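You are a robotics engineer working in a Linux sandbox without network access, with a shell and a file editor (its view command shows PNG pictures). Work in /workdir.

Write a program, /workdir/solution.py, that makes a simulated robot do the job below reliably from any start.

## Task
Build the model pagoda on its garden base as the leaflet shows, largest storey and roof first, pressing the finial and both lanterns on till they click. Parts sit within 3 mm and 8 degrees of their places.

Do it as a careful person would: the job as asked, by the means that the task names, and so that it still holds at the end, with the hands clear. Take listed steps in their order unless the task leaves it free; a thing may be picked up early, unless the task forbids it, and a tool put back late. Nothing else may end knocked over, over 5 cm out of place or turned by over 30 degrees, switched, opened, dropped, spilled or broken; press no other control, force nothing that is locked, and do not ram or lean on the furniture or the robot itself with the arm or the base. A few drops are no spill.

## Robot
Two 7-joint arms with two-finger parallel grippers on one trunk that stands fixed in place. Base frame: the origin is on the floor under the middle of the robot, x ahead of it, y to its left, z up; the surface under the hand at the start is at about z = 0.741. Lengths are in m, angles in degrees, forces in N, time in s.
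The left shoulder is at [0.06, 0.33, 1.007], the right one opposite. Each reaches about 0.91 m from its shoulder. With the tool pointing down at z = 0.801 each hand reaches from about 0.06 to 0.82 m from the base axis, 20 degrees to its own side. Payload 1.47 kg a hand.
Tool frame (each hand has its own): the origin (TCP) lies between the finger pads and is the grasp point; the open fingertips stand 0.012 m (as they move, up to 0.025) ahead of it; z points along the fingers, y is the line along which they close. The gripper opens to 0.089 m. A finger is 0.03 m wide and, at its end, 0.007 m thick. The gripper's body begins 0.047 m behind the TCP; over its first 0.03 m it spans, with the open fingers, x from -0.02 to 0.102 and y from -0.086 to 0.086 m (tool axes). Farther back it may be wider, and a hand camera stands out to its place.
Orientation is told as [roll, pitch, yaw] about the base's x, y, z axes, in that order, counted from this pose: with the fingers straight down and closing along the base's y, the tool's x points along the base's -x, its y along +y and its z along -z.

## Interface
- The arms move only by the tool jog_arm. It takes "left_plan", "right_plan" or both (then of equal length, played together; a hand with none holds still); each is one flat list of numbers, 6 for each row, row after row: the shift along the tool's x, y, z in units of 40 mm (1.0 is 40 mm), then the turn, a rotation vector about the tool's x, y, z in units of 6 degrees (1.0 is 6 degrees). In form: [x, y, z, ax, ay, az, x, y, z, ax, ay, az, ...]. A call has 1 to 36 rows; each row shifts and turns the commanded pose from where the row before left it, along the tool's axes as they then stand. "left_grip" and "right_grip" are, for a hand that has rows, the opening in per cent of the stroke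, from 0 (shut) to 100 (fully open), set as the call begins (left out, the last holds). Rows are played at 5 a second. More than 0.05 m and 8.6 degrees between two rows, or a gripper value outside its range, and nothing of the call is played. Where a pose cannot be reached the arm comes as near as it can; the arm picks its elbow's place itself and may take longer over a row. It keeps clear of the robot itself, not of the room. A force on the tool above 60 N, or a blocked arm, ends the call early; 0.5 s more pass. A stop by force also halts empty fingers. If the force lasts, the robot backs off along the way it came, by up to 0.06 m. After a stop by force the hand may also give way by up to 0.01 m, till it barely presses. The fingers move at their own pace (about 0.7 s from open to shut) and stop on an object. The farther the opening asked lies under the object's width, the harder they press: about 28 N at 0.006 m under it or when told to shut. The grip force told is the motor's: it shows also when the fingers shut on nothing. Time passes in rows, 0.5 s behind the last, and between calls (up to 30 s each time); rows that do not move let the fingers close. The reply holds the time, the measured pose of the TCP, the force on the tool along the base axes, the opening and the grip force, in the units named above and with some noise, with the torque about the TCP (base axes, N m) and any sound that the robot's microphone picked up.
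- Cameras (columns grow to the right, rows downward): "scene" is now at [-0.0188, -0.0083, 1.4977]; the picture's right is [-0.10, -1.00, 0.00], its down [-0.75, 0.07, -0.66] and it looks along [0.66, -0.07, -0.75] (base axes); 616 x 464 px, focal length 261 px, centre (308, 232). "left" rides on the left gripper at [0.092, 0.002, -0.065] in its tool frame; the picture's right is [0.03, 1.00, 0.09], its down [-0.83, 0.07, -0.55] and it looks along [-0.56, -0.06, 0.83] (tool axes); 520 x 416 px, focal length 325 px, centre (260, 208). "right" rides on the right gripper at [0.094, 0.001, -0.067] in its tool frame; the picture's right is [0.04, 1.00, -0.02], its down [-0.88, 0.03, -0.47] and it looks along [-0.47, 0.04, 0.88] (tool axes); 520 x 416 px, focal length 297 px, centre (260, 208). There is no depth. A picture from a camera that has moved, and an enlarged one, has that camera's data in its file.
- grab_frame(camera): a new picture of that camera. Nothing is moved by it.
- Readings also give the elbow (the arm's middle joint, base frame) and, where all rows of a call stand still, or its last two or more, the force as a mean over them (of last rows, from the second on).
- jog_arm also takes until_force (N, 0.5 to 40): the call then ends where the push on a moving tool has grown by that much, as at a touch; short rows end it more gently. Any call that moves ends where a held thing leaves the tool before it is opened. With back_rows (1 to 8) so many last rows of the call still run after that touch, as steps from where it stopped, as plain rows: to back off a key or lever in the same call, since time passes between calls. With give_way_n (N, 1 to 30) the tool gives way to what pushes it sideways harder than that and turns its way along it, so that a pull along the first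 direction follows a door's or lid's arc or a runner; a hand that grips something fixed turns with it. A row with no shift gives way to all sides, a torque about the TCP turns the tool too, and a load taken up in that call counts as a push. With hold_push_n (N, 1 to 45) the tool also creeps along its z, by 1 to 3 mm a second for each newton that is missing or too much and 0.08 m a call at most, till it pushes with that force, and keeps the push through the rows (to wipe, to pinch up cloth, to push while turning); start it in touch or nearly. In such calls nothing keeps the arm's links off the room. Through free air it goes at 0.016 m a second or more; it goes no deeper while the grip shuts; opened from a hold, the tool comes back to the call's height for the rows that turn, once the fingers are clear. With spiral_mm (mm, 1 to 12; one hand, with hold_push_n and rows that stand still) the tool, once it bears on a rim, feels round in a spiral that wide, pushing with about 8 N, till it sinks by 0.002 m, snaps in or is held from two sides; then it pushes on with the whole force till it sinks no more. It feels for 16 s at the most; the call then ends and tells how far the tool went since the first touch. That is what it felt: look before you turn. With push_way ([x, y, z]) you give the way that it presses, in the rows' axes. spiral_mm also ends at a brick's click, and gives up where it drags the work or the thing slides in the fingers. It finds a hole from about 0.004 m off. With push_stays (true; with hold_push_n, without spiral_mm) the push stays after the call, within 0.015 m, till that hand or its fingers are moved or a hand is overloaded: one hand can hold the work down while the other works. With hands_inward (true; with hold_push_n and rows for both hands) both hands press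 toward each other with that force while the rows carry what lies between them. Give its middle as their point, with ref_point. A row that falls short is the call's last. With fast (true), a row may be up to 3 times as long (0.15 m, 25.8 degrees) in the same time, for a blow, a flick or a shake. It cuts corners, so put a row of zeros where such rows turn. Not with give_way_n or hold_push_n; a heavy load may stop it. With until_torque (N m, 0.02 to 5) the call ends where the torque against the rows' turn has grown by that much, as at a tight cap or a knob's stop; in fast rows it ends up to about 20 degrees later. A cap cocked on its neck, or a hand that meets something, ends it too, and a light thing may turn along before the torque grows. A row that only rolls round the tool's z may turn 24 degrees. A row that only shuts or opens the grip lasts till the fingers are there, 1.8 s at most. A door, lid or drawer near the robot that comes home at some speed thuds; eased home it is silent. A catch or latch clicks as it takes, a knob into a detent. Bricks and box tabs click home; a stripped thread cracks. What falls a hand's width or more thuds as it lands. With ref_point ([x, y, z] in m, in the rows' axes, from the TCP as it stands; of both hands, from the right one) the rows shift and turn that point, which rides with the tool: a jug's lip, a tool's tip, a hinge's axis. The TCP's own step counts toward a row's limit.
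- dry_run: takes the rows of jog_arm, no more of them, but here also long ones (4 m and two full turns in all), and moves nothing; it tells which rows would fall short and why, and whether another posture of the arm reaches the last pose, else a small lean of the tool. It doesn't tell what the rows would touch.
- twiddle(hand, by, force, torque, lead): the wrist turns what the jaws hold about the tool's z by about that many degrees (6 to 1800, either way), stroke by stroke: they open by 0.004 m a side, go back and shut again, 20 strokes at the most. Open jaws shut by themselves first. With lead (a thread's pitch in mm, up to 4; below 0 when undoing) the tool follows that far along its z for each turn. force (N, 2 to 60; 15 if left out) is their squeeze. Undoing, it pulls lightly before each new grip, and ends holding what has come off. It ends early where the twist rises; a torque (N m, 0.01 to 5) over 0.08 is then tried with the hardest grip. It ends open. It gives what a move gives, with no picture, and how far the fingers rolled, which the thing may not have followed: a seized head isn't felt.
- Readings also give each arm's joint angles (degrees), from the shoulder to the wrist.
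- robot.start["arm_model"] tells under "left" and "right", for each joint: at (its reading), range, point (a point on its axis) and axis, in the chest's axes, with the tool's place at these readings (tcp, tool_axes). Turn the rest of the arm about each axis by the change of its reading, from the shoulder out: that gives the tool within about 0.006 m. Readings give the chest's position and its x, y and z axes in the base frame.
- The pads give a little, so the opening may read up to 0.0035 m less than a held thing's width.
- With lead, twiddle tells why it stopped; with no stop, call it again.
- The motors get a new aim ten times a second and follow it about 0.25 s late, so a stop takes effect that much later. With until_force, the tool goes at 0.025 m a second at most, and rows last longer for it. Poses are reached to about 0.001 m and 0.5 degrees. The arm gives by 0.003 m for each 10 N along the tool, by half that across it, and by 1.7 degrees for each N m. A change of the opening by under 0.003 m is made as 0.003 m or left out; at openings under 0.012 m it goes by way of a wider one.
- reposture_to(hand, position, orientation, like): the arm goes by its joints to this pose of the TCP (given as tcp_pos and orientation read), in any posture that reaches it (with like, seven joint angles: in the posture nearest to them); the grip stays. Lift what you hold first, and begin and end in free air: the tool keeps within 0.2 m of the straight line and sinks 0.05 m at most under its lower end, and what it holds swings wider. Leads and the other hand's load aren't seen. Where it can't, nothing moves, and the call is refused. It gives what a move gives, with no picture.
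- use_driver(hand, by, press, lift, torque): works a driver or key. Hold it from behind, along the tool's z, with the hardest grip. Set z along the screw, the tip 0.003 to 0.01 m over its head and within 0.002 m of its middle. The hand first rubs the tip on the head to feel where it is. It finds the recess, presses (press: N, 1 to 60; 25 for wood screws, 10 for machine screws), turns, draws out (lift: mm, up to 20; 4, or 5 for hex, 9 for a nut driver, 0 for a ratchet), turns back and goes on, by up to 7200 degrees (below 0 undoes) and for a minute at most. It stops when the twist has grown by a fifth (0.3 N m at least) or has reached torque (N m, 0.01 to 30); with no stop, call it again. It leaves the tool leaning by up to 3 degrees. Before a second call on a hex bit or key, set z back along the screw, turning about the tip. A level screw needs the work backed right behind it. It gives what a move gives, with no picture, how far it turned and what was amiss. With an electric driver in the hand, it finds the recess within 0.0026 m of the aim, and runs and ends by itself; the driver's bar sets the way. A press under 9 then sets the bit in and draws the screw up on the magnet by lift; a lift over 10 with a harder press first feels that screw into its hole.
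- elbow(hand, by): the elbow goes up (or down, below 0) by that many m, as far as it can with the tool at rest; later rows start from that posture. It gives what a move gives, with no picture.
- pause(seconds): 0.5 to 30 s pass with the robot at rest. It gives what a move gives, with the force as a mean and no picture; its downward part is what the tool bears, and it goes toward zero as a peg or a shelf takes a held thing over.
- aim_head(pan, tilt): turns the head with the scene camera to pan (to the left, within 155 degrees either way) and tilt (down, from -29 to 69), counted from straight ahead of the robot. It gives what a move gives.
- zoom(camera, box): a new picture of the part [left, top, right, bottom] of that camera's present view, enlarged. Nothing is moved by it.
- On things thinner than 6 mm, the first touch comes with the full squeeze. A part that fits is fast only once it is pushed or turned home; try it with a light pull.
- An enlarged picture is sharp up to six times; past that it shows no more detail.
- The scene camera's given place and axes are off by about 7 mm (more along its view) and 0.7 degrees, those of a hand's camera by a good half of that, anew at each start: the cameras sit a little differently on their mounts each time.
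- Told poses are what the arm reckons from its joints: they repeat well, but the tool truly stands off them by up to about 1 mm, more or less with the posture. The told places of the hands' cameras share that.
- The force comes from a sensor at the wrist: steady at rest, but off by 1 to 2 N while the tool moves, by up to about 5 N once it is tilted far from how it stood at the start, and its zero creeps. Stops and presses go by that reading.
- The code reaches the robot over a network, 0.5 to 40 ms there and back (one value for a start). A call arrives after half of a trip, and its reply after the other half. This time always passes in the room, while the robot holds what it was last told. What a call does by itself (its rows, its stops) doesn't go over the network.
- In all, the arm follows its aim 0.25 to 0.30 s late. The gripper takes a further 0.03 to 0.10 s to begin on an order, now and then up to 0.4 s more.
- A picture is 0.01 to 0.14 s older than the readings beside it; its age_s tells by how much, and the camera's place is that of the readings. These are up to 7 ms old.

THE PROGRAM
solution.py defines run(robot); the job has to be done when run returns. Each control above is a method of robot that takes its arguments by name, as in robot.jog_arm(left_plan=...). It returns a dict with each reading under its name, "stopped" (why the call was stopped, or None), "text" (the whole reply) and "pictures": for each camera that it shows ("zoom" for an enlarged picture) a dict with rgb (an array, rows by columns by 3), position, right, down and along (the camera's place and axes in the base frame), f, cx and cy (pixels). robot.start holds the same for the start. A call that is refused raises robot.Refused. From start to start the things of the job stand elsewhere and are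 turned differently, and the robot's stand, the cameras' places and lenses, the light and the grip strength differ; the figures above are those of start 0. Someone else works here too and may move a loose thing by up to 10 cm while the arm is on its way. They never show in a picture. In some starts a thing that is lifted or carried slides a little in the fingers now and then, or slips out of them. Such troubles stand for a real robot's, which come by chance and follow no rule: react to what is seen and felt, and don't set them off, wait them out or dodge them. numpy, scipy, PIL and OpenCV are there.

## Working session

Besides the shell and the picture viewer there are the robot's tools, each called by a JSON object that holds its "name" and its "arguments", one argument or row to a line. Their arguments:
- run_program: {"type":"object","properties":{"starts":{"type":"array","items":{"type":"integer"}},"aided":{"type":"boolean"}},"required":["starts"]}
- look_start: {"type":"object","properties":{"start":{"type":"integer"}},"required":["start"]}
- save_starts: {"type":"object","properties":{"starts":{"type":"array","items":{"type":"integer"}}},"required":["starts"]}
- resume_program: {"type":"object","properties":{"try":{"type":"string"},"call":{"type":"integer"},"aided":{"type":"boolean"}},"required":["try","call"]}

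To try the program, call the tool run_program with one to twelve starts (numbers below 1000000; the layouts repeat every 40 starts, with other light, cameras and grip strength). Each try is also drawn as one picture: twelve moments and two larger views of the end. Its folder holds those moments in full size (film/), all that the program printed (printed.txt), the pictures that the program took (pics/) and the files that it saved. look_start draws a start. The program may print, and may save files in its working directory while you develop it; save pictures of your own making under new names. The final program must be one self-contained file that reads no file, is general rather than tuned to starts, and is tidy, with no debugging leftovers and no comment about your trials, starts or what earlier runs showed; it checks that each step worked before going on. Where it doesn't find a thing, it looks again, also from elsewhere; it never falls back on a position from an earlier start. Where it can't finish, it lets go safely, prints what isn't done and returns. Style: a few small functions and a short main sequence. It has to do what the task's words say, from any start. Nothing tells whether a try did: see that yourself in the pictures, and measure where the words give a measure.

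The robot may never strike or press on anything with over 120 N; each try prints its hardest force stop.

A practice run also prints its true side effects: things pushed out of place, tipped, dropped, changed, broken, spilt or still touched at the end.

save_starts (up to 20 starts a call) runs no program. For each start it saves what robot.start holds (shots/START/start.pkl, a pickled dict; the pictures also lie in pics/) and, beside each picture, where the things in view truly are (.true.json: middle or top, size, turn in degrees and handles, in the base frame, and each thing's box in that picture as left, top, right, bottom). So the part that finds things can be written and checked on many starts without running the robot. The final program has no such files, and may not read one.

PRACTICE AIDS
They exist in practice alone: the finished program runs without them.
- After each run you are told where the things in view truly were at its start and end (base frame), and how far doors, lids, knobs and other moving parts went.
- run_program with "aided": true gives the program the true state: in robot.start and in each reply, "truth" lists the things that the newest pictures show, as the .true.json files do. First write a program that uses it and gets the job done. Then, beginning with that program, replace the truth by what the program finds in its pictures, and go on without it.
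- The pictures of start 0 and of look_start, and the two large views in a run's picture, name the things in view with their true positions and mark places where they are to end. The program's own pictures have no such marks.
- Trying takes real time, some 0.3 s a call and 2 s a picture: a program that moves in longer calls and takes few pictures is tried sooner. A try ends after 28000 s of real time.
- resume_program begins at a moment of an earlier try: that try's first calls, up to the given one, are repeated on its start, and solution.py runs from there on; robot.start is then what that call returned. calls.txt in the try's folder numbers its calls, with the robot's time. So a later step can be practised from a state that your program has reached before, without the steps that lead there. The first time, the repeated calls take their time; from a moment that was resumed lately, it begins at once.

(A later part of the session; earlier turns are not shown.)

```bash
cd /workdir && cat src/e_robot.py src/f_setup.py
```

```text
# ---------------------------------------------------------------- the robot

def camera_pose(picture):
    axes = np.c_[picture["right"], picture["down"], picture["along"]]
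    return frame(picture["position"], Rotation.from_matrix(axes).as_matrix())


class Rig:
    """The robot with its latest readings, and the things known to be round it."""

    def __init__(self, robot):
        self.robot, self.readings, self.moved, self.clicked = robot, dict(robot.start), 0.0, False
        self.base = self.mat = self.holder = None
        self.things, self.parts, self.built = [], [], []
        self.arms = [Arm(self, hand) for hand in HANDS]
        self.head = Camera(self, "scene")

    def call(self, control, **arguments):
        try:
            reply = getattr(self.robot, control)(**arguments)
        except self.robot.Refused as refusal:
            raise Trouble(f"{control} was refused: {refusal}") from None
        self.readings.update(reply)
        heard = str(reply.get("heard"))
        self.clicked = (self.clicked or "snap" in heard or "click" in heard) and "pop" not in heard
        if control == "reposture_to":
            self.moved = reply["t"]
        for arm in self.arms:
            if arm.load:
                arm.load.pose = arm.pose @ arm.hold
        return reply

    def loose(self):
        return [part for part in self.parts if part.pose is not None and part not in self.built]

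    def standing(self):
        return [self.base, self.holder, *self.built, *self.loose()]

    def obstacles(self, without=()):
        boxes = [thing.pose @ thing.boxes for thing in self.things if thing.pose is not None and thing not in without]
        return np.concatenate(boxes if self.built or self.loose() else boxes + [self.base.pose @ unexplored()])


class Camera:
    def __init__(self, rig, name):
        self.rig, self.name, self.correction = rig, name, np.eye(4)
        self.green, self.grey_by_green = np.array([60, 100, 85]), np.array([2.0, 1.3, 1.45])
        self.first = rig.readings["pictures"][name]
        self.size = np.array(np.shape(self.first["rgb"])[1::-1])

    def view(self, picture):
        covers = box_faces(np.concatenate([arm.boxes() for arm in self.rig.arms]))
        return View(np.asarray(picture["rgb"], np.uint8), camera_pose(picture) @ self.correction, picture["f"],
                    np.array([picture["cx"], picture["cy"]]) - 0.5, self.green * self.grey_by_green, covers)

    def enlarged(self, whole, corner, size):
        """An enlarged picture, with its colours brought into line with the whole view's."""
        left, top, right, bottom = (int(v) for v in np.round(np.r_[corner, corner + size]))
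        picture = self.rig.call("zoom", camera=self.name, box=[left, top, right, bottom])["pictures"]["zoom"]
        gain = (whole.rgb[top:bottom, left:right].mean((0, 1)) + 1) / (np.mean(picture["rgb"], (0, 1)) + 1)
        return {**picture, "rgb": np.minimum(picture["rgb"] * gain, 255)}

    def whole(self):
        if self.rig.readings["t"] < self.rig.moved + 0.4:
            self.rig.call("pause", seconds=0.5)
        picture = self.rig.call("grab_frame", camera=self.name)["pictures"][self.name]
        rgb = np.asarray(picture["rgb"])[::4, ::4]
        if greenish(rgb).mean() > 0.03:
            self.green = np.median(rgb[greenish(rgb)], 0) + 1
        return self.view(picture)

    def doubled(self):
        """The whole view, put together from four enlarged quarters."""
        whole, half = self.whole(), self.size / 2
        rows = [[self.enlarged(whole, half * (u, v), half) for u in (0, 1)] for v in (0, 1)]
        return self.view({**rows[0][0], "rgb": np.vstack([np.hstack([p["rgb"] for p in row]) for row in rows])})

    def close_up(self, whole, point, radius):
        """An enlarged view of what the present whole view shows within a radius of the point."""
        size = self.size * np.clip(2.2 * radius / whole.pixel_size(point) / self.size[1], 1 / 6, 1)
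        return self.view(self.enlarged(whole, np.clip(whole.project(point) - size / 2, 0, self.size - size), size))


class Arm:
    def __init__(self, rig, hand):
        self.rig, self.hand, self.camera = rig, hand, Camera(rig, hand)
        chest = frame(rig.readings["chest position"], np.array(rig.readings["chest axes"]).T)
        self.kinematics = Kinematics(rig.readings["arm_model"][hand], chest)
        self.side = np.sign(self.kinematics.points[0, 1])
        self.home = frame(self.kinematics.points[0] + (0.3, 0.07 * self.side, 0.1)) @ attitude(0)
        self.home_posture = self.kinematics.solve([self.home])[0][0]
        self.mount = inverse(self.pose) @ camera_pose(self.camera.first)
        self.aim, self.load, self.hold = self.pose, None, None

    def reading(self, name):
        return np.array(self.rig.readings[f"{self.hand}_{name}"])

    @property
    def pose(self):
        axes = Rotation.from_euler("xyz", self.reading("orientation"), degrees=True).as_matrix()
        return frame(self.reading("tcp_pos"), axes) @ turn("y", 180)

    @property
    def other(self):
        return next(arm for arm in self.rig.arms if arm is not self)

    def outward(self, point):
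        return bearing(point - self.kinematics.points[0])

    def carried_boxes(self):
        boxes = hand_boxes(self.reading("width"))
        return np.concatenate([boxes, self.hold @ self.load.boxes]) if self.load else boxes

    def boxes(self):
        links = self.kinematics.link_boxes([self.reading("joint angles")])[0][0]
        return np.concatenate([links, self.pose @ hand_boxes(self.reading("width"))])

    def gaps(self, postures, keep_off=()):
        """For each posture, the gap between each obstacle and the arm with its load; and the tool's pose."""
        links, tools = self.kinematics.link_boxes(postures)
        moving = np.concatenate([links, tools[:, None] @ self.carried_boxes()], 1)
        return np.c_[clearances(moving, self.rig.obstacles([self.load]), 35 * MM),
                     clearances(moving, np.array([*self.other.boxes(), *keep_off]), 55 * MM) - 20 * MM], tools

    def effort(self, poses, fixed):
        """How awkward it is to reach each pose, with the other arm at home; infinite if it cannot be done."""
        postures, reached = self.kinematics.solve(poses)
        links, tools = self.kinematics.link_boxes(postures)
        parked = self.other.kinematics.link_boxes([self.other.home_posture])[0][0]
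        reached &= (self.kinematics.room(postures).min(1) > 4) & (clearances(links, fixed).min(1) > 15 * MM)
        reached &= clearances(np.concatenate([links, tools[:, None] @ hand_boxes(0)[-4:]], 1),
                              np.concatenate([parked, self.other.home @ hand_boxes(OPEN)]), 0.05).min(1) > 0.04
        return np.where(reached, self.kinematics.strain(postures), np.inf)

    def route(self, goal, posture):
        """Poses and postures by which the joints can go to the goal without coming near anything."""
        nodes = [(self.pose, self.reading("joint angles")), (goal, posture)]
        for pose, seed in nodes[:2]:
            exits = [shift(-back, 0, up) @ pose for back in (0, 0.1, 0.2) for up in (0.04, 0.1, 0.2, 0.3)]
            exits += [shift(0, aside, 0.1) @ pose for aside in (-0.12, 0.12)]
            nodes += [node[:2] for node in zip(exits, *self.kinematics.solve(exits, seed)) if node[2]]
        nodes.append((self.home, self.home_posture))
        end_gaps, ends = self.gaps([nodes[0][1], posture])

        def length(a, b):
            return apart(nodes[a][0], nodes[b][0])[0] + 0.003 * np.abs(nodes[a][1] - nodes[b][1]).max()

        def free(a, b):
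            gaps, tools = self.gaps(np.linspace(nodes[a][1], nodes[b][1], 2 + int(length(a, b) / 0.012)))
            away = np.linalg.norm(tools[:, None, :2, 3] - ends[:, :2, 3], axis=2)[..., None]
            margin = min(12 * MM + 0.04 * length(a, b), 34 * MM)
            return (gaps >= np.minimum(margin, (end_gaps - 1.5 * MM + 0.15 * away).min(1))).all()

        queue, left = [(0.0, 0.0, [0])], set(range(len(nodes)))
        while queue:
            _, cost, path = heapq.heappop(queue)
            if path[-1] in left and (len(path) == 1 or free(*path[-2:])):
                if path[-1] == 1:
                    return [nodes[k] for k in path[1:]]
                left.remove(path[-1])
                for k in left:
                    onward = cost + length(path[-1], k) + 0.05
                    heapq.heappush(queue, (onward + length(k, 1), onward, path + [k]))
        raise Trouble(f"the {self.hand} arm finds no free way")

    def travel(self, goal):
        """Goes to a pose through free air."""
        postures, reached = self.kinematics.solve([goal])
        if not reached[0]:
            raise Trouble(f"the {self.hand} arm cannot reach there")
        if np.any(np.greater(apart(self.pose, goal), (2 * MM, 1))):
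            for pose, posture in self.route(goal, postures[0]):
                self.reposture(pose, posture)

    def reposture(self, pose, posture):
        """Goes by the joints, in stages short enough to leave the robot no other posture or path to choose."""
        now = self.reading("joint angles")
        postures = np.linspace(now, posture, 3 + int(np.abs(posture - now).max() / 2.5))
        path = self.kinematics.chain(postures)[2]
        way = path[:, :3, 3] - path[0, :3, 3]
        swing, sag = np.linalg.norm(np.cross(way, unit(way[-1])), axis=1).max(), min(0, way[-1, 2]) - way[:, 2].min()
        if swing > 0.16 or sag > 0.03 or np.abs(posture - now).max() > (100 if posture[5] > -40 else 38):
            self.reposture(path[len(path) // 2], postures[len(path) // 2])
            return self.reposture(pose, posture)
        angles = Rotation.from_matrix((pose @ turn("y", 180.001))[:3, :3]).as_euler("xyz", degrees=True)
        try:
            stopped = self.rig.call("reposture_to", hand=self.hand, position=pose[:3, 3].tolist(),
                                    orientation=angles.tolist(), like=posture.tolist())["stopped"]
            self.note_aim(pose, stopped)
        except Trouble:
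            DBG('refused', self.hand, pose, now, posture, __import__('sys').exc_info()[1])
            stopped = self.follow([*path[1:-1], pose, pose])
        DBG('OTHER POSTURE', now, posture, self.reading("joint angles")) if np.abs(posture - self.reading("joint angles")).max() > 17 else 0
        if np.any(np.greater(apart(self.pose, pose), (5 * MM, 2))) or np.abs(posture - self.reading("joint angles")).max() > 36:
            raise Trouble(f"the {self.hand} arm did not get where it should: {stopped}")

    def note_aim(self, goal, stopped):
        """Keeps track of the commanded pose, from which the next rows count."""
        self.aim = self.pose if stopped or apart(goal, self.pose)[0] > 2 * MM else goal

    def follow(self, poses, **options):
        """Leads the tool through these poses, one a row; tells why it was stopped, if it was."""
        for k in range(0, len(poses), 36):
            stretch = poses[k:k + 36]
            rows = np.array([untwist(inverse(a) @ b) for a, b in zip([self.aim] + stretch, stretch)])
            options[f"{self.hand}_plan"] = (rows / np.repeat([40 * MM, np.radians(6)], 3)).ravel().tolist()
            stopped = self.rig.call("jog_arm", **options)["stopped"]
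            self.note_aim(stretch[-1], stopped)
            if stopped:
                return stopped
        return None

    def slide(self, goal, step=20 * MM, rest=0, **options):
        """Goes straight to a pose in rows of this length, then rests for some rows."""
        distance, degrees = apart(self.aim, goal)
        count = int(np.ceil(max(distance / step, degrees / 4, 1)))
        return self.follow([blend(self.aim, goal, min(1, (k + 1) / count)) for k in range(count + rest)], **options)

    def grip(self, width):
        self.slide(self.aim, rest=1, **{f"{self.hand}_grip": float(np.clip(width / OPEN * 100, 0, 100))})

    def looking_at(self, point, tool, distance, below=0.0):
        """The pose with these tool axes from which the camera sees the point so far below its picture's middle."""
        return frame(point - apply(tool @ self.mount @ turn("x", -below), UP * distance)) @ tool

    def faces(self, point):
        """Whether the point lies near and in front of the hand's camera."""
        seen = apply(inverse(self.pose @ self.mount), point)
        return 0 < seen[2] < 0.45 and np.abs(seen[:2]).max() < 0.75 * seen[2]

    def within_reach(self, poses, keep_off=()):
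        """Those of the poses that the arm can take up with room to spare."""
        postures, reached = self.kinematics.solve(poses)
        easy = np.flatnonzero(reached & (self.kinematics.strain(postures) < 0.7))
        return [poses[k] for k in easy[self.gaps(postures, keep_off)[0][easy].min(1) >= 25 * MM]]

    def headroom(self, pose):
        """The narrowest gap on the joints' straight way to a pose."""
        way = np.linspace(self.reading("joint angles"), self.kinematics.solve([pose])[0][0], 8)
        return self.gaps(way[2:])[0].min()
# ---------------------------------------------------------------- finding the work and truing the cameras

DESK_HEIGHT = 0.748
MAT_MIDDLE = -40.5


def plan_view(view, pose, x, y, step):
    """The view's colours on a grid in the x-y plane of a pose, with the grid's points."""
    grid = np.stack(np.meshgrid(np.arange(*x, step), np.arange(*y, step), [0.0], indexing="ij"), -1)[:, :, 0]
    points = apply(pose, grid)
    pixels = view.project(points)
    return sample(cv2.blur(view.rgb, (3, 3)), pixels) * view.inside(pixels)[..., None], points


def mat_guess(view):
    """The greenest oblong of the mat's size at desk height, and the share of it that is green."""
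    best = (0.0, None)
    for yaw in range(-20, 21):
        level = shift(0.55, 0, DESK_HEIGHT) @ turn("z", yaw)
        rgb, points = plan_view(view, level, (-0.4, 0.45), (-0.8, 0.8), 5 * MM)
        share = cv2.blur(cv2.blur(np.float32(greenish(rgb)), (163, 45)), (9, 5))
        if share.max() > best[0]:
            best = (share.max(), frame(points.reshape(-1, 3)[share.argmax()], level[:3, :3]))
    return best


def balance(camera, view, base):
    """Notes how the plinth's grey compares with the mat's green, as the camera's measure of colour."""
    spots = [(x, y, 24.8) for x in (-20, -15, -10, 10, 15, 20) for y in range(-20, 21, 5)]
    grey = np.median(sample(view.rgb, view.project(apply(base.pose, np.array(spots) * base.mm))), 0)
    camera.grey_by_green = grey / camera.green


def spot_base(base, view, reach, yaws):
    """Where one view shows the garden base near its present pose, and how surely."""
    sight, results = base.centre() - view.pose[:3, 3], []
    for farther in np.arange(-0.12, 0.13, 0.02):
        poses = [frame(sight * farther) @ about(base, turn("z", yaw)) for yaw in yaws]
        results.append(match(base, [view], poses, ball(reach, 1.5 * MM), 1.5 * MM))
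    best = []
    for _, pose in sorted(results, key=first)[-3:]:
        found = base.at(pose)
        fit([(found, pose, (10, 10, 10, 0.5, 0.5, 3))], [view])
        best.append((certainty(found, [view]), found.pose))
    return max(best, key=first)


def find_base(rig):
    """The garden base as the head camera sees it."""
    base = Thing("garden base", garden_base())
    for pan in (0, 25, -25):
        rig.call("aim_head", pan=pan, tilt=49)
        whole = rig.head.whole()
        share, mat = mat_guess(whole)
        if share > 0.3:
            base.pose = mat @ shift(-MAT_MIDDLE * MM)
            view = rig.head.close_up(whole, base.centre(), 0.17)
            score, pose = spot_base(base, view, 0.06, range(-6, 7, 2))
            if score > 0.25:
                balance(rig.head, view, base.at(pose))
                base.pose = frame(view.on_level(view.project(pose[:3, 3]), DESK_HEIGHT)) @ turn("z", bearing(pose[:3, 0]))
                return base, (rig.head, view, pose)
    raise Trouble("the garden base is not to be seen")


def views_of_base(arm, base):
    """Close-ups of the base from five unlike attitudes, each with the pose at which it shows the base."""
    centre, looks, used = base.centre(), [], [arm.pose]
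    poses = [arm.looking_at(centre, attitude(arm.outward(centre) + heading, tilt) @ turn("z", roll), distance)
             for distance in (0.21, 0.25, 0.29) for heading in (0, -40, 40) for tilt in (0, 20, 40, 60)
             for roll in (0, -40, 40, -80, 80)]
    poses = arm.within_reach(poses)
    while poses and len(looks) < 5 and len(used) < 8:
        used.append(max(poses, key=lambda pose: round(min(apart(pose, old)[1] for old in used))))
        arm.travel(used[-1])
        view = arm.camera.close_up(arm.camera.whole(), centre, 0.09)
        score, pose = spot_base(base, view, 0.04, (-2, 0, 2))
        DBG('base', arm.hand, used[-1], arm.reading("joint angles"), score, pose)
        if score > 0.25:
            base = base.at(pose)
            balance(arm.camera, view, base)
            looks.append((arm.camera, view, pose))
    if len(looks) < 4:
        raise Trouble(f"the {arm.hand} camera does not see the garden base well")
    return looks


def calibrate(base, looks):
    """Finds how the cameras truly sit, together with the base's pose and the kit's scale."""
    cameras = list(dict.fromkeys(camera for camera, _, _ in looks))
    eyes, start = [view.pose for _, view, _ in looks], level(looks[-1][2])
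    spreads = np.r_[0.05, [0.03] * 3, 0.001, 0.001, 0.05, ([0.005] * 3 + [0.01] * 3) * len(cameras),
                    ([0.0005] * 3 + [0.001] * 3) * len(looks)]

    def arrange(x):
        base.pose = start @ twist(x[1:7])
        for k, camera in enumerate(cameras):
            camera.correction = twist(x[7 + 6 * k:])
        for (camera, view, _), eye, offset in zip(looks, eyes, x[-6 * len(looks):].reshape(-1, 6)):
            view.pose = eye @ camera.correction @ twist(offset)
            view.pose[:3, 3] = base.pose[:3, 3] + (view.pose[:3, 3] - base.pose[:3, 3]) / (1 + x[0])

    x, sightings = np.zeros(len(spreads)), []
    for _, view, pose in looks:
        base.pose = pose
        sightings.append(Sighting(view, base, (), 0.7 * MM))
    for tolerance in (100, 10, 1):
        x = adjust(arrange, x, spreads, sightings, tolerance)
    for reach in (2.0, 1.5, 1.0, 0.7, 0.5):
        sightings = [Sighting(view, base, (), reach * MM) for _, view, _ in looks]
        x = adjust(arrange, x, spreads, sightings)
    DBG('calib', 1 + x[0], base.pose, x[7:25] * 1000, np.abs(x[25:].reshape(-1, 6)).max(0) * 1000, [s.clear.mean() for s in sightings], [np.median(np.abs(s.misses())) for s in sightings])
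    if min(sighting.clear.mean() for sighting in sightings) < 0.3:
        raise Trouble("the cameras do not agree on the garden base")
    return 1 + x[0]


def furnish(rig, pose, scale):
    """Notes the garden base, what stands round it, and its parts, whose places are not known yet."""
    rig.base = Thing("garden base", garden_base(), scale, pose)
    rig.mat = Thing("mat", cutting_mat(), scale, pose @ shift(MAT_MIDDLE * scale * MM))
    rig.holder = Thing("holder", holder(), scale, pose @ shift(36.3 * scale * MM, -387.8 * scale * MM))
    rig.parts = [Thing(name, shape, scale) for name, shape in kit().items()]
    rig.things = [Thing("desk", surroundings(), 1.0, pose), rig.mat, rig.holder, rig.base, *rig.parts]


def get_ready(rig):
    """Raises both hands, finds the garden base and trues the cameras on it."""
    for arm in rig.arms:
        arm.slide(shift(z=max(0, arm.home[2, 3] - arm.pose[2, 3])) @ arm.pose, 30 * MM)
    for arm in rig.arms:
        arm.reposture(arm.home, arm.home_posture)
    base, *looks = find_base(rig)
    furnish(rig, base.pose, 1.0)
    for arm in rig.arms:
        looks += views_of_base(arm, base)
        arm.travel(arm.home)
    scale = calibrate(base, looks)
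    furnish(rig, base.pose, scale)
```

```bash
cd /workdir && cat src/g_survey.py src/h_look.py src/i_plan.py
```

```text
# ---------------------------------------------------------------- finding the parts

FAINT, SURE = 0.26, 0.42      # scores of a match


def on_mat(mat, points, margin=5 * MM):
    return (np.abs(apply(inverse(mat.pose), points))[..., :2] < mat.mesh.high[:2] - margin).all(-1)


def hint(rig, part, views, tried):
    """The spot over which the part's colour stands out most, leaving out what is known or was tried."""
    total, seen, step = 0, 0, 2 * MM
    for view in map(copy.copy, views):
        view.rgb = view.rgb.copy()
        for thing in rig.standing():
            cv2.fillConvexPoly(view.rgb, cv2.convexHull(np.int32(view.project(thing.points()).clip(-9999, 9999))), 0)
        rgb, points = plan_view(view, rig.base.pose @ shift(z=4 * MM), (-0.205, 0.1), (-0.64, 0.64), step)
        shown, tints = rgb.any(2), hues(view, rgb)[..., :2]
        desk = np.median(np.r_[tints[5:22][shown[5:22]], [(0.25, -0.27)]], 0)
        unlike_desk = 1 - np.exp(-((tints - desk) ** 2).sum(2) / 0.2 ** 2)
        total, seen = total + likeness(view, rgb, [part.shape.colour])[..., 0] * unlike_desk * shown, seen + shown
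    spread = 0.3 * min(part.radius, 0.05) / step
    near, along = (cv2.GaussianBlur(total / (seen + 0.5), (0, 0), k * spread, sigmaY=spread) for k in (1, 5))
    contrast = near - 0.9 * along
    for spot in tried:
        contrast[np.linalg.norm((points - spot)[..., :2], axis=2) < 0.8 * part.radius] = 0
    return points.reshape(-1, 3)[contrast.argmax()] - UP * 4 * MM


def resting(part, spot, yaw, lean):
    """The pose of a part that rests with its centre over a spot."""
    pose = turn("z", yaw) @ turn("y", lean) @ frame(-part.middle)
    return frame(spot - UP * apply(pose, part.mesh.points)[:, 2].min()) @ pose


def settle(rig, part, views, spreads=(3, 3, 3, 6, 6, 6), without=(), pivot=None):
    """Fits a part to the views and tells how well they bear it out."""
    others = [thing for thing in rig.things if thing not in without]
    pivot = frame(part.centre()) if pivot is None else pivot
    return certainty(part, fit([(part, pivot, spreads)], views, others), others)


def guess(rig, part, views, spot, without=()):
    """The score and the pose at which the views best show a part resting near a spot."""
    size, shape = min(part.radius / 22, 3 * MM), part.shape
    others, flat = [thing for thing in rig.things if thing not in without], ball(0.85 * part.radius, size)
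    offsets = np.concatenate([flat] + [flat[~on_mat(rig.mat, spot + flat)] - UP * drop * MM for drop in (3.5, 7)])
    rough, fine = [], []
    for lean in shape.leans:
        span = 360 if lean else 1 if shape.period == ROUND else shape.period
        for yaws in np.array_split(np.arange(0, span, 200 * size / part.radius), max(1, span // 90)):
            rough.append(match(part, views, [resting(part, spot, yaw, lean) for yaw in yaws], offsets, size, others))
    for rival in (part.at(pose) for score, pose in rough if score > 0.8 * max(rough, key=first)[0]):
        spreads = (3, 3, 0.5, 0.2, 0.2, 6) if on_mat(rig.mat, rival.centre()) else (3, 3, 2, 5, 5, 6)
        fine.append((settle(rig, rival, views, spreads, without), rival.pose))
    return max(fine, key=first)


def guess_upright_pillar(rig, part, views):
    """The score and the pose at which the views best show both edges of the pillar's shaft, standing up."""
    feet = rig.holder.pose[:3, 3] + ball(0.14, 1.5 * MM)
    points, total, count = feet[:, None] + np.linspace(40, 190, 10)[:, None] * UP * part.mm, 0, 4
    for view in views:
        table = cv2.dilate(edge_strengths(view.tones), np.ones((3, 3)))
        run = view.project(points + UP * MM) - view.project(points)
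        way = np.round(np.arctan2(run[..., 0], -run[..., 1]) / np.pi * WAYS).astype(int) % WAYS
        aside = unit(np.cross(UP, points - view.pose[:3, 3])) * part.mesh.high[0]
        pixels = np.round(view.project([points + aside, points - aside])).astype(int)
        inside, (u, v) = view.inside(pixels).all(0), np.moveaxis(pixels.clip(0, view.size - 1), -1, 0)
        total, count = total + (np.sqrt(table[v, u, way].prod(0)) * inside).sum(1), count + inside.sum(1)
    foot = feet[(total / count).argmax()]
    found = part.at(frame(foot - UP * 7 * MM * (not on_mat(rig.mat, foot, 0))))
    return settle(rig, found, views, (2, 2, 1, 0.5, 0.5, 1)), found.pose


def allot(finds):
    """Gives each part its likeliest pose, without putting two in one place; tells the scores."""
    scores = {}
    for score, pose, part in sorted(finds, key=first, reverse=True):
        if part not in scores:
            part.pose = None
            if score > FAINT and all(np.linalg.norm(apply(pose, part.middle) - other.centre())
                                     > 0.35 * (part.radius + other.radius) for other in scores):
                part.pose, scores[part] = pose, score
    return list(scores.values())


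def search(rig, parts, views):
    """Looks for these parts in the views, colour by colour."""
    for colour, long in (("slate", 0), ("orange", 0), ("stone", 0), ("gold", 1), ("gold", 0)):
        wanted, tried = [part for part in parts if (part.shape.colour, part.long) == (colour, long)], []
        finds = [(*guess_upright_pillar(rig, part, views), part) for part in wanted if long]
        DBG('  pillar', *finds[0][:2]) if finds else 0
        while sum(score > (FAINT if long else SURE) for score in allot(finds)) < len(wanted) > len(tried) - 6:
            tried.append(hint(rig, wanted[-1], views, tried))
            finds += [(*guess(rig, part, views, tried[-1], wanted), part) for part in wanted]
            DBG('  seek', tried[-1] * 1000, *[(f[2].name, f[1]) for f in [max(finds[-len(wanted):], key=first)]], [f[0] for f in finds[-len(wanted):]])


def overview(arm, spots):
    """Views from high above spots of this arm's half of the mat."""
    mat, views = arm.rig.mat, []
    arm.other.travel(arm.other.home)
    for x, y in spots:
        spot = apply(mat.pose, (x, y * arm.side, 0))
        poses = [arm.looking_at(spot, attitude(bearing(mat.pose[:3, 0]), tilt), distance, -5)
                 for distance in (0.38, 0.42, 0.46, 0.5) for tilt in (40, 50)]
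        for pose in arm.within_reach(poses)[:1]:
            arm.travel(pose)
            arm.grip(OPEN)
            views.append(arm.camera.doubled())
    return views


def survey(rig):
    """Looks for the parts whose place is not known, and again from elsewhere while any is missing."""
    views = []
    for spots in (((0, 0.17), (0, 0.37)), ((-0.08, 0.07), (-0.07, 0.28)), ((0.04, 0.24), (0.02, 0.5))):
        if missing := [part for part in rig.parts if part.pose is None]:
            views += [view for arm in rig.arms for view in overview(arm, spots)]
            search(rig, missing, views)
            SNAP('survey', views[-4:], rig.parts, rig)
            DBG('survey', [part.name for part in missing], 'missing', [part.name for part in missing if part.pose is None])
# ---------------------------------------------------------------- looking closely

def vantage(arm, points, subjects, across=(), keep_off=()):
    """Takes the hand to where its camera sees the points clearly: from above, or across other lines of sight."""
    centre = (points.min(0) + points.max(0)) / 2
    poses = [arm.looking_at(centre, attitude(arm.outward(centre) + heading, tilt) @ turn("z", roll), distance, -8)
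             for distance in (0.17, 0.23, 0.3, 0.4) for heading in range(-60, 61, 30) for tilt in range(0, 101, 20)
             for roll in (0, -60, 60)]
    screens = box_faces(np.concatenate([arm.other.boxes()] + [thing.pose @ thing.boxes for thing in arm.rig.standing()
                                                              if thing not in subjects]))

    def worth(pose):
        eye = pose @ arm.mount
        sight, seen = centre - eye[:3, 3], apply(inverse(eye), points[::1 + len(points) // 60])
        clear = first_hit(apply(inverse(eye), screens), seen / seen[:, 2:])[0] > seen[:, 2] - 8 * MM
        slant = min([min(np.sin(np.radians(angle(sight, line))), 0.94) for line in across] or [-unit(sight)[2] ** 3])
        return (clear.mean() + 0.02) * slant / (np.linalg.norm(sight) + 0.25 + 0.0006 * apart(pose, arm.pose)[1])

    best = sorted(((worth(pose), pose) for pose in arm.within_reach(poses, keep_off)), key=first)[-20:]
    for _, pose in sorted(best, key=lambda one: -one[0] * (0.15 + max(arm.headroom(one[1]), -10 * MM)))[:8]:
        with contextlib.suppress(Trouble):
            return arm.travel(pose)
    raise Trouble(f"the {arm.hand} camera cannot get a view of the {subjects[0].name}")


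def share_in_view(rig, thing, view):
    points = thing.points()
    return (view.inside(view.project(points)) & seen_from(view, points, covers_of(view, thing, rig.things), 5 * MM)).mean()


def check_neighbours(rig, part, views):
    """Forgets the place of any loose part near this one that the views should show there but do not."""
    for other in rig.loose():
        if other is not part and np.linalg.norm((other.centre() - part.centre())[:2]) < 0.17:
            showing = [view for view in views if share_in_view(rig, other, view) > 0.8]
            if showing and (score := settle(rig, other.at(other.pose), showing, (2, 2, 1, 1, 1, 4))) < 0.8 * FAINT:
                DBG('gone', other.name, score)
                SNAP('gone', showing, [other], rig)
                other.pose = None


def track(rig, part, views, pivot, spreads):
    """Fits a part that may have slid or swung a little about a pivot's y; tells how well the views bear it out."""
    size, sway = min(part.radius / 25, 1.2 * MM), min(4, 0.25 / part.radius)
    poses = [pivot @ turn("y", k * sway) @ inverse(pivot) @ part.pose for k in sorted(range(-5, 6), key=abs)]
    offsets = ball(12 * size, size, spreads[1] * MM)[:, (0, 2, 1)] @ pivot[:3, :3].T
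    rival = part.at(match(part, views, poses, offsets, size, rig.things)[1])
    scores = [settle(rig, thing, views, spreads, pivot=pivot) for thing in (part, rival)]
    if scores[1] > scores[0] + 0.04:
        DBG('  jumped', scores)
        part.pose = rival.pose
    return max(scores)


def inspect(rig, part):
    """Finds just how a loose part lies, from two close views."""
    arm = min(rig.arms, key=lambda arm: np.linalg.norm(arm.home[:3, 3] - part.centre()))
    arm.other.travel(arm.other.home)
    wholes, views, (focus, radius), across = [], [], part.handle(), [part.pose[:3, 2]] * int(part.long)
    for _ in range(2):
        vantage(arm, part.points()[np.linalg.norm(part.points() - focus, axis=1) < radius + MM], [part], across)
        wholes.append(arm.camera.whole())
        views.append(arm.camera.close_up(wholes[-1], focus, radius + 15 * MM))
        across.append(focus - views[-1].pose[:3, 3])
    if part.long:
        score = track(rig, part, views + wholes, frame(focus), (2, 2, 3, 1, 1, 1))
    else:
        rivals = [part, part.at(guess(rig, part, views, np.r_[focus[:2], rig.mat.pose[2, 3]])[1])]
        score, part.pose = max(((settle(rig, rival, views), rival.pose) for rival in rivals), key=first)
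    axis = part.pose[:3, 2]
    if part.shape.period == ROUND:
        part.pose = frame(part.pose[:3, 3]) @ turn("z", bearing(axis)) @ turn("y", angle(axis, UP))
    DBG('inspect', part.name, score, part.pose)
    SNAP('inspect', views, [part], rig)
    check_neighbours(rig, part, wholes)
    if score < FAINT:
        part.pose = None
# ---------------------------------------------------------------- where parts go and how to hold them

HOVER = 25 * MM


@dataclass
class Place:
    """Where a part is to go."""
    support: Thing
    offset: np.ndarray      # the part's pose in the support's frame
    entry: float = 0.0      # how far above that it first meets anything
    guide: Thing = None     # what it meets there, if not the support
    clicks: bool = False
    drop: float = 0.0       # how far above its seat it is let go
    slant: float = 0.0      # how much its way down leans toward the front

    def pose(self, height=0.0):
        pose = level(self.support.pose) @ shift(-self.slant * max(0, height - self.entry), 0, height) @ self.offset
        if self.guide:
            pose[:2, 3] += (self.guide.top() - pose[:3, 3])[:2] * np.clip(height / self.entry, 0, 1)
        return pose


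def places(rig):
    """The place of each part in the model."""
    base, mm = rig.base, rig.base.mm
    left, right, steps, *tower, pole, cap, spire, tip = rig.parts
    return {left: Place(base, shift(-81.5 * mm, 48 * mm, 13.44 * mm), 5.8 * mm, clicks=True, drop=1.5 * mm),
            right: Place(base, shift(-81.5 * mm, -48 * mm, 13.44 * mm), 5.8 * mm, clicks=True, drop=1.5 * mm),
            steps: Place(base, shift(-47.6 * mm, 0, 9.1 * mm), 3.6 * mm, drop=1 * mm, slant=0.13),
            **{part: Place(below, shift(z=below.shape.seat * mm), below.shape.entry * mm)
               for below, part in zip([base] + tower, tower)},
            pole: Place(base, shift(z=13.4 * mm), 200 * mm, tower[-2]),
            cap: Place(tower[-1], shift(z=tower[-1].shape.seat * mm), 57.6 * mm, pole, drop=6 * mm),
            spire: Place(cap, shift(z=cap.shape.seat * mm), 46.1 * mm, pole, drop=1 * mm),
            tip: Place(spire, shift(z=spire.shape.seat * mm), 7.7 * mm, pole, clicks=True, drop=2 * mm)}


class Grips:
    """The ways to hold a part: tool poses in its frame, by turn about its axis and by kind of grip."""

    def __init__(self, part):
        self.part, self.turns, kinds = part, np.arange(0, 360, min(part.shape.period, 180)), []
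        for group, (band, pitch) in enumerate(itertools.product(part.shape.bands, range(-120, 121, 10))):
            width, length, low, high = np.array(band[:4]) * part.mm
            spots = np.stack(np.meshgrid(np.linspace(-0.47, 0.47, 15) * length, 0,
                                         np.linspace(-0.47, 0.47, 15) * (high - low)), -1).reshape(-1, 3)
            side, _, ahead = apply(inverse(attitude(0, pitch)), spots).T
            middle = (band[4:] or [np.eye(4)])[0] @ shift(z=(low + high) / 2)
            pads = max(1, max(length, 12 * MM) * (high - low) / (30 * 12 * MM ** 2))
            for aside, depth in itertools.product(np.arange(-12, 13, 4) * MM, np.r_[-8:0:2, 0:6, 6:19:2] * MM):
                cover = np.clip(np.minimum(depth - ahead, 15 * MM - np.abs(side - aside)) / (3 * MM) - 0.25, 0, 1)
                if cover.max() > 0.5 and cover.mean() * pads > 0.1:
                    weakness = 0.4 / min(cover.mean() * pads, 1) + abs(cover @ spots[:, 0]) / cover.sum() / 0.01
                    weakness += abs(aside) / 0.05 + ((pitch - 10) / 100) ** 2 + (high == low)
                    tool = middle @ attitude(0, pitch) @ shift(aside, 0, depth - fingertips(width))
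                    kinds.append((tool, width, weakness, group))
        tools, self.widths, self.weakness, groups = map(np.array, zip(*kinds))
        self.tools = np.array([turn("z", degrees) @ tools for degrees in self.turns])
        _, self.leaders, self.groups = np.unique(groups, return_index=True, return_inverse=True)

    def costs(self, rig, pose, rise, without=()):
        """How ill each arm, turn and kind of grip suits the part at this pose and up to so far above it."""
        tools, fixed = pose @ self.tools, rig.obstacles([self.part, *without])
        leaders = tools[:, self.leaders].reshape(-1, 4, 4)
        costs = np.array([(arm.effort(leaders, fixed) + arm.effort(shift(z=rise) @ leaders, fixed)) / 2
                          for arm in rig.arms]).reshape(2, len(tools), -1)[..., self.groups]
        for k, width in itertools.product(range(len(tools)), set(self.widths)):
            chosen = np.flatnonzero(np.isfinite(costs[:, k]).any(0) & (self.widths == width))
            costs[:, k, chosen] += crowding(tools[k, chosen], width, 2.5 * MM, fixed)
            own = clearances(tools[k, chosen, None] @ hand_boxes(width + 4 * MM), pose @ self.part.boxes, MM)
            costs[:, k, chosen[own.min(1) < 0.3 * MM]] = np.inf
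        return costs


def crowding(tools, width, gap, fixed):
    """How near the hand comes to obstacles, with the fingers on a part or opened by a gap on each side."""
    hand = np.concatenate([hand_boxes(width + 2 * gap), hand_boxes(width)[:2]])
    gaps = clearances(tools[:, None] @ hand, fixed, 10 * MM)
    return np.where(gaps.min(1) < 0.3 * MM, np.inf, 1.5 * ((1 - gaps / (10 * MM)) ** 4).sum(1))


@dataclass
class Move:
    """A part's way from where it lies to a place."""
    cost: float
    part: Thing
    arm: Arm
    tool: np.ndarray        # in the part's frame
    width: float
    place: Place


def best_move(rig, grips, pose, taking, leaving, place):
    """The cheapest grip that serves for both taking a part from a pose and leaving it at a place."""
    turns = grips.turns - grips.turns[:, None]
    unlike = np.where(turns % grips.part.shape.period, np.inf, 0)[..., None]
    moves = []
    for arm, costs in zip(rig.arms, taking[:, :, None] + leaving[:, None] + unlike + grips.weakness):
        take, leave, kind = np.unravel_index(np.argsort(costs, axis=None)[:150], costs.shape)
        ends = np.r_[shift(z=2 * HOVER) @ pose @ grips.tools[take, kind],
                     place.pose(place.entry + HOVER) @ grips.tools[leave, kind]]
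        costs = costs[take, leave, kind] + 0.1 * arm.effort(ends, rig.obstacles(rig.parts)).reshape(2, -1).sum(0)
        k = costs.argmin()
        moves.append(Move(costs[k], grips.part, arm, grips.tools[take[k], kind[k]], grips.widths[kind[k]],
                          replace(place, offset=place.offset @ turn("z", turns[take[k], leave[k]]))))
    return min(moves, key=lambda move: move.cost)


def free_places(rig, part):
    """Places on the mat where a part has room to rest, in the ways that it can."""
    spots = np.stack(np.meshgrid(np.arange(-0.08, 0.081, 0.02), np.arange(-0.34, 0.341, 0.02), 0), -1).reshape(-1, 3)
    posts = np.array([rig.mat.pose @ frame(spot) @ box(1, 1, (5, 100)) for spot in spots])[:, None]
    room = clearances(posts, rig.obstacles(rig.things[:2]), 0.09).min(1) - 0.03 * np.abs(spots[:, 1])
    for _ in range(3):
        spot = spots[room.argmax()]
        if room.max() > part.radius:
            for lean in part.shape.leans:
                for yaw in (0, 180) if lean or part.shape.period == 360 else (0,):
                    yield Place(rig.mat, resting(part, spot, yaw, lean))
        room[np.linalg.norm(spots - spot, axis=1) < 0.08] = -1


def plan(rig, part, place):
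    """The next move toward getting a part to its place: straight there, by way of a better grip, or making room."""
    grips = Grips(part)
    taking, leaving = grips.costs(rig, part.pose, 2 * HOVER), grips.costs(rig, place.pose(place.drop), place.entry + HOVER)
    moves = [best_move(rig, grips, part.pose, taking, leaving, place)]
    DBG('  plan', part.name, moves[0].cost, (taking + grips.weakness).min((1, 2)), (leaving + grips.weakness).min((1, 2)))
    if moves[0].cost > 5.5 and np.isfinite(taking).any() and not part.long:
        for stop in free_places(rig, part):
            resting_there = grips.costs(rig, stop.pose(), 2 * HOVER)
            moves.append(best_move(rig, grips, part.pose, taking, resting_there, stop))
            moves[-1].cost += best_move(rig, grips, stop.pose(), resting_there, leaving, place).cost
            DBG('  via', stop.pose(), moves[-1].cost)
    if min(move.cost for move in moves) > 7:
        for other in rig.loose():
            if other is not part and not other.long and np.linalg.norm(other.centre() - part.centre()) < 0.1:
                freed = best_move(rig, grips, part.pose, grips.costs(rig, part.pose, 2 * HOVER, [other]), leaving, place)
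                if freed.cost < 5:
                    moves += [replace(move, cost=move.cost + freed.cost) for move in moves_aside(rig, other)]
                    DBG('  aside', other.name, moves[-1].cost)
    move = min(moves, key=lambda move: move.cost)
    if np.isinf(move.cost):
        raise Trouble(f"there is no room to grip the {part.name}")
    return move


def moves_aside(rig, part):
    grips = Grips(part)
    taking = grips.costs(rig, part.pose, 2 * HOVER)
    return [best_move(rig, grips, part.pose, taking, grips.costs(rig, stop.pose(), 2 * HOVER), stop)
            for stop in free_places(rig, part) if angle(stop.offset[:3, 2], UP) < angle(part.pose[:3, 2], UP) + 45]


def plan_press(rig, part):
    """How the edges of the fingers, a little apart, can bear on both sides of a part's point."""
    width, fixed = 6.5 * part.mm, rig.obstacles([part])
    ways = list(itertools.product(range(0, 360, 15), (0, 90, -90), (0, 10, -10, 20, -20)))
    tools = np.array([frame(part.top()) @ attitude(heading, tilt + lean)
                      @ shift(15 * MM * np.sign(tilt), 0, 12 * MM * bool(tilt) - fingertips(width))
                      for heading, tilt, lean in ways])
    costs = [arm.effort(tools, fixed) + arm.effort(shift(z=2 * HOVER) @ tools, fixed) for arm in rig.arms]
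    costs += crowding(shift(z=-6 * MM) @ tools, width, 0, fixed) + np.abs(ways) @ (0, 0.003, 0.05)
    arm, k = np.unravel_index(costs.argmin(), costs.shape)
    DBG('  press plan', arm, ways[k], costs.min())
    if np.isinf(costs.min()):
        raise Trouble(f"there is no room to press the {part.name}")
    return Move(costs.min(), part, rig.arms[arm], inverse(part.pose) @ tools[k], width, None)
```

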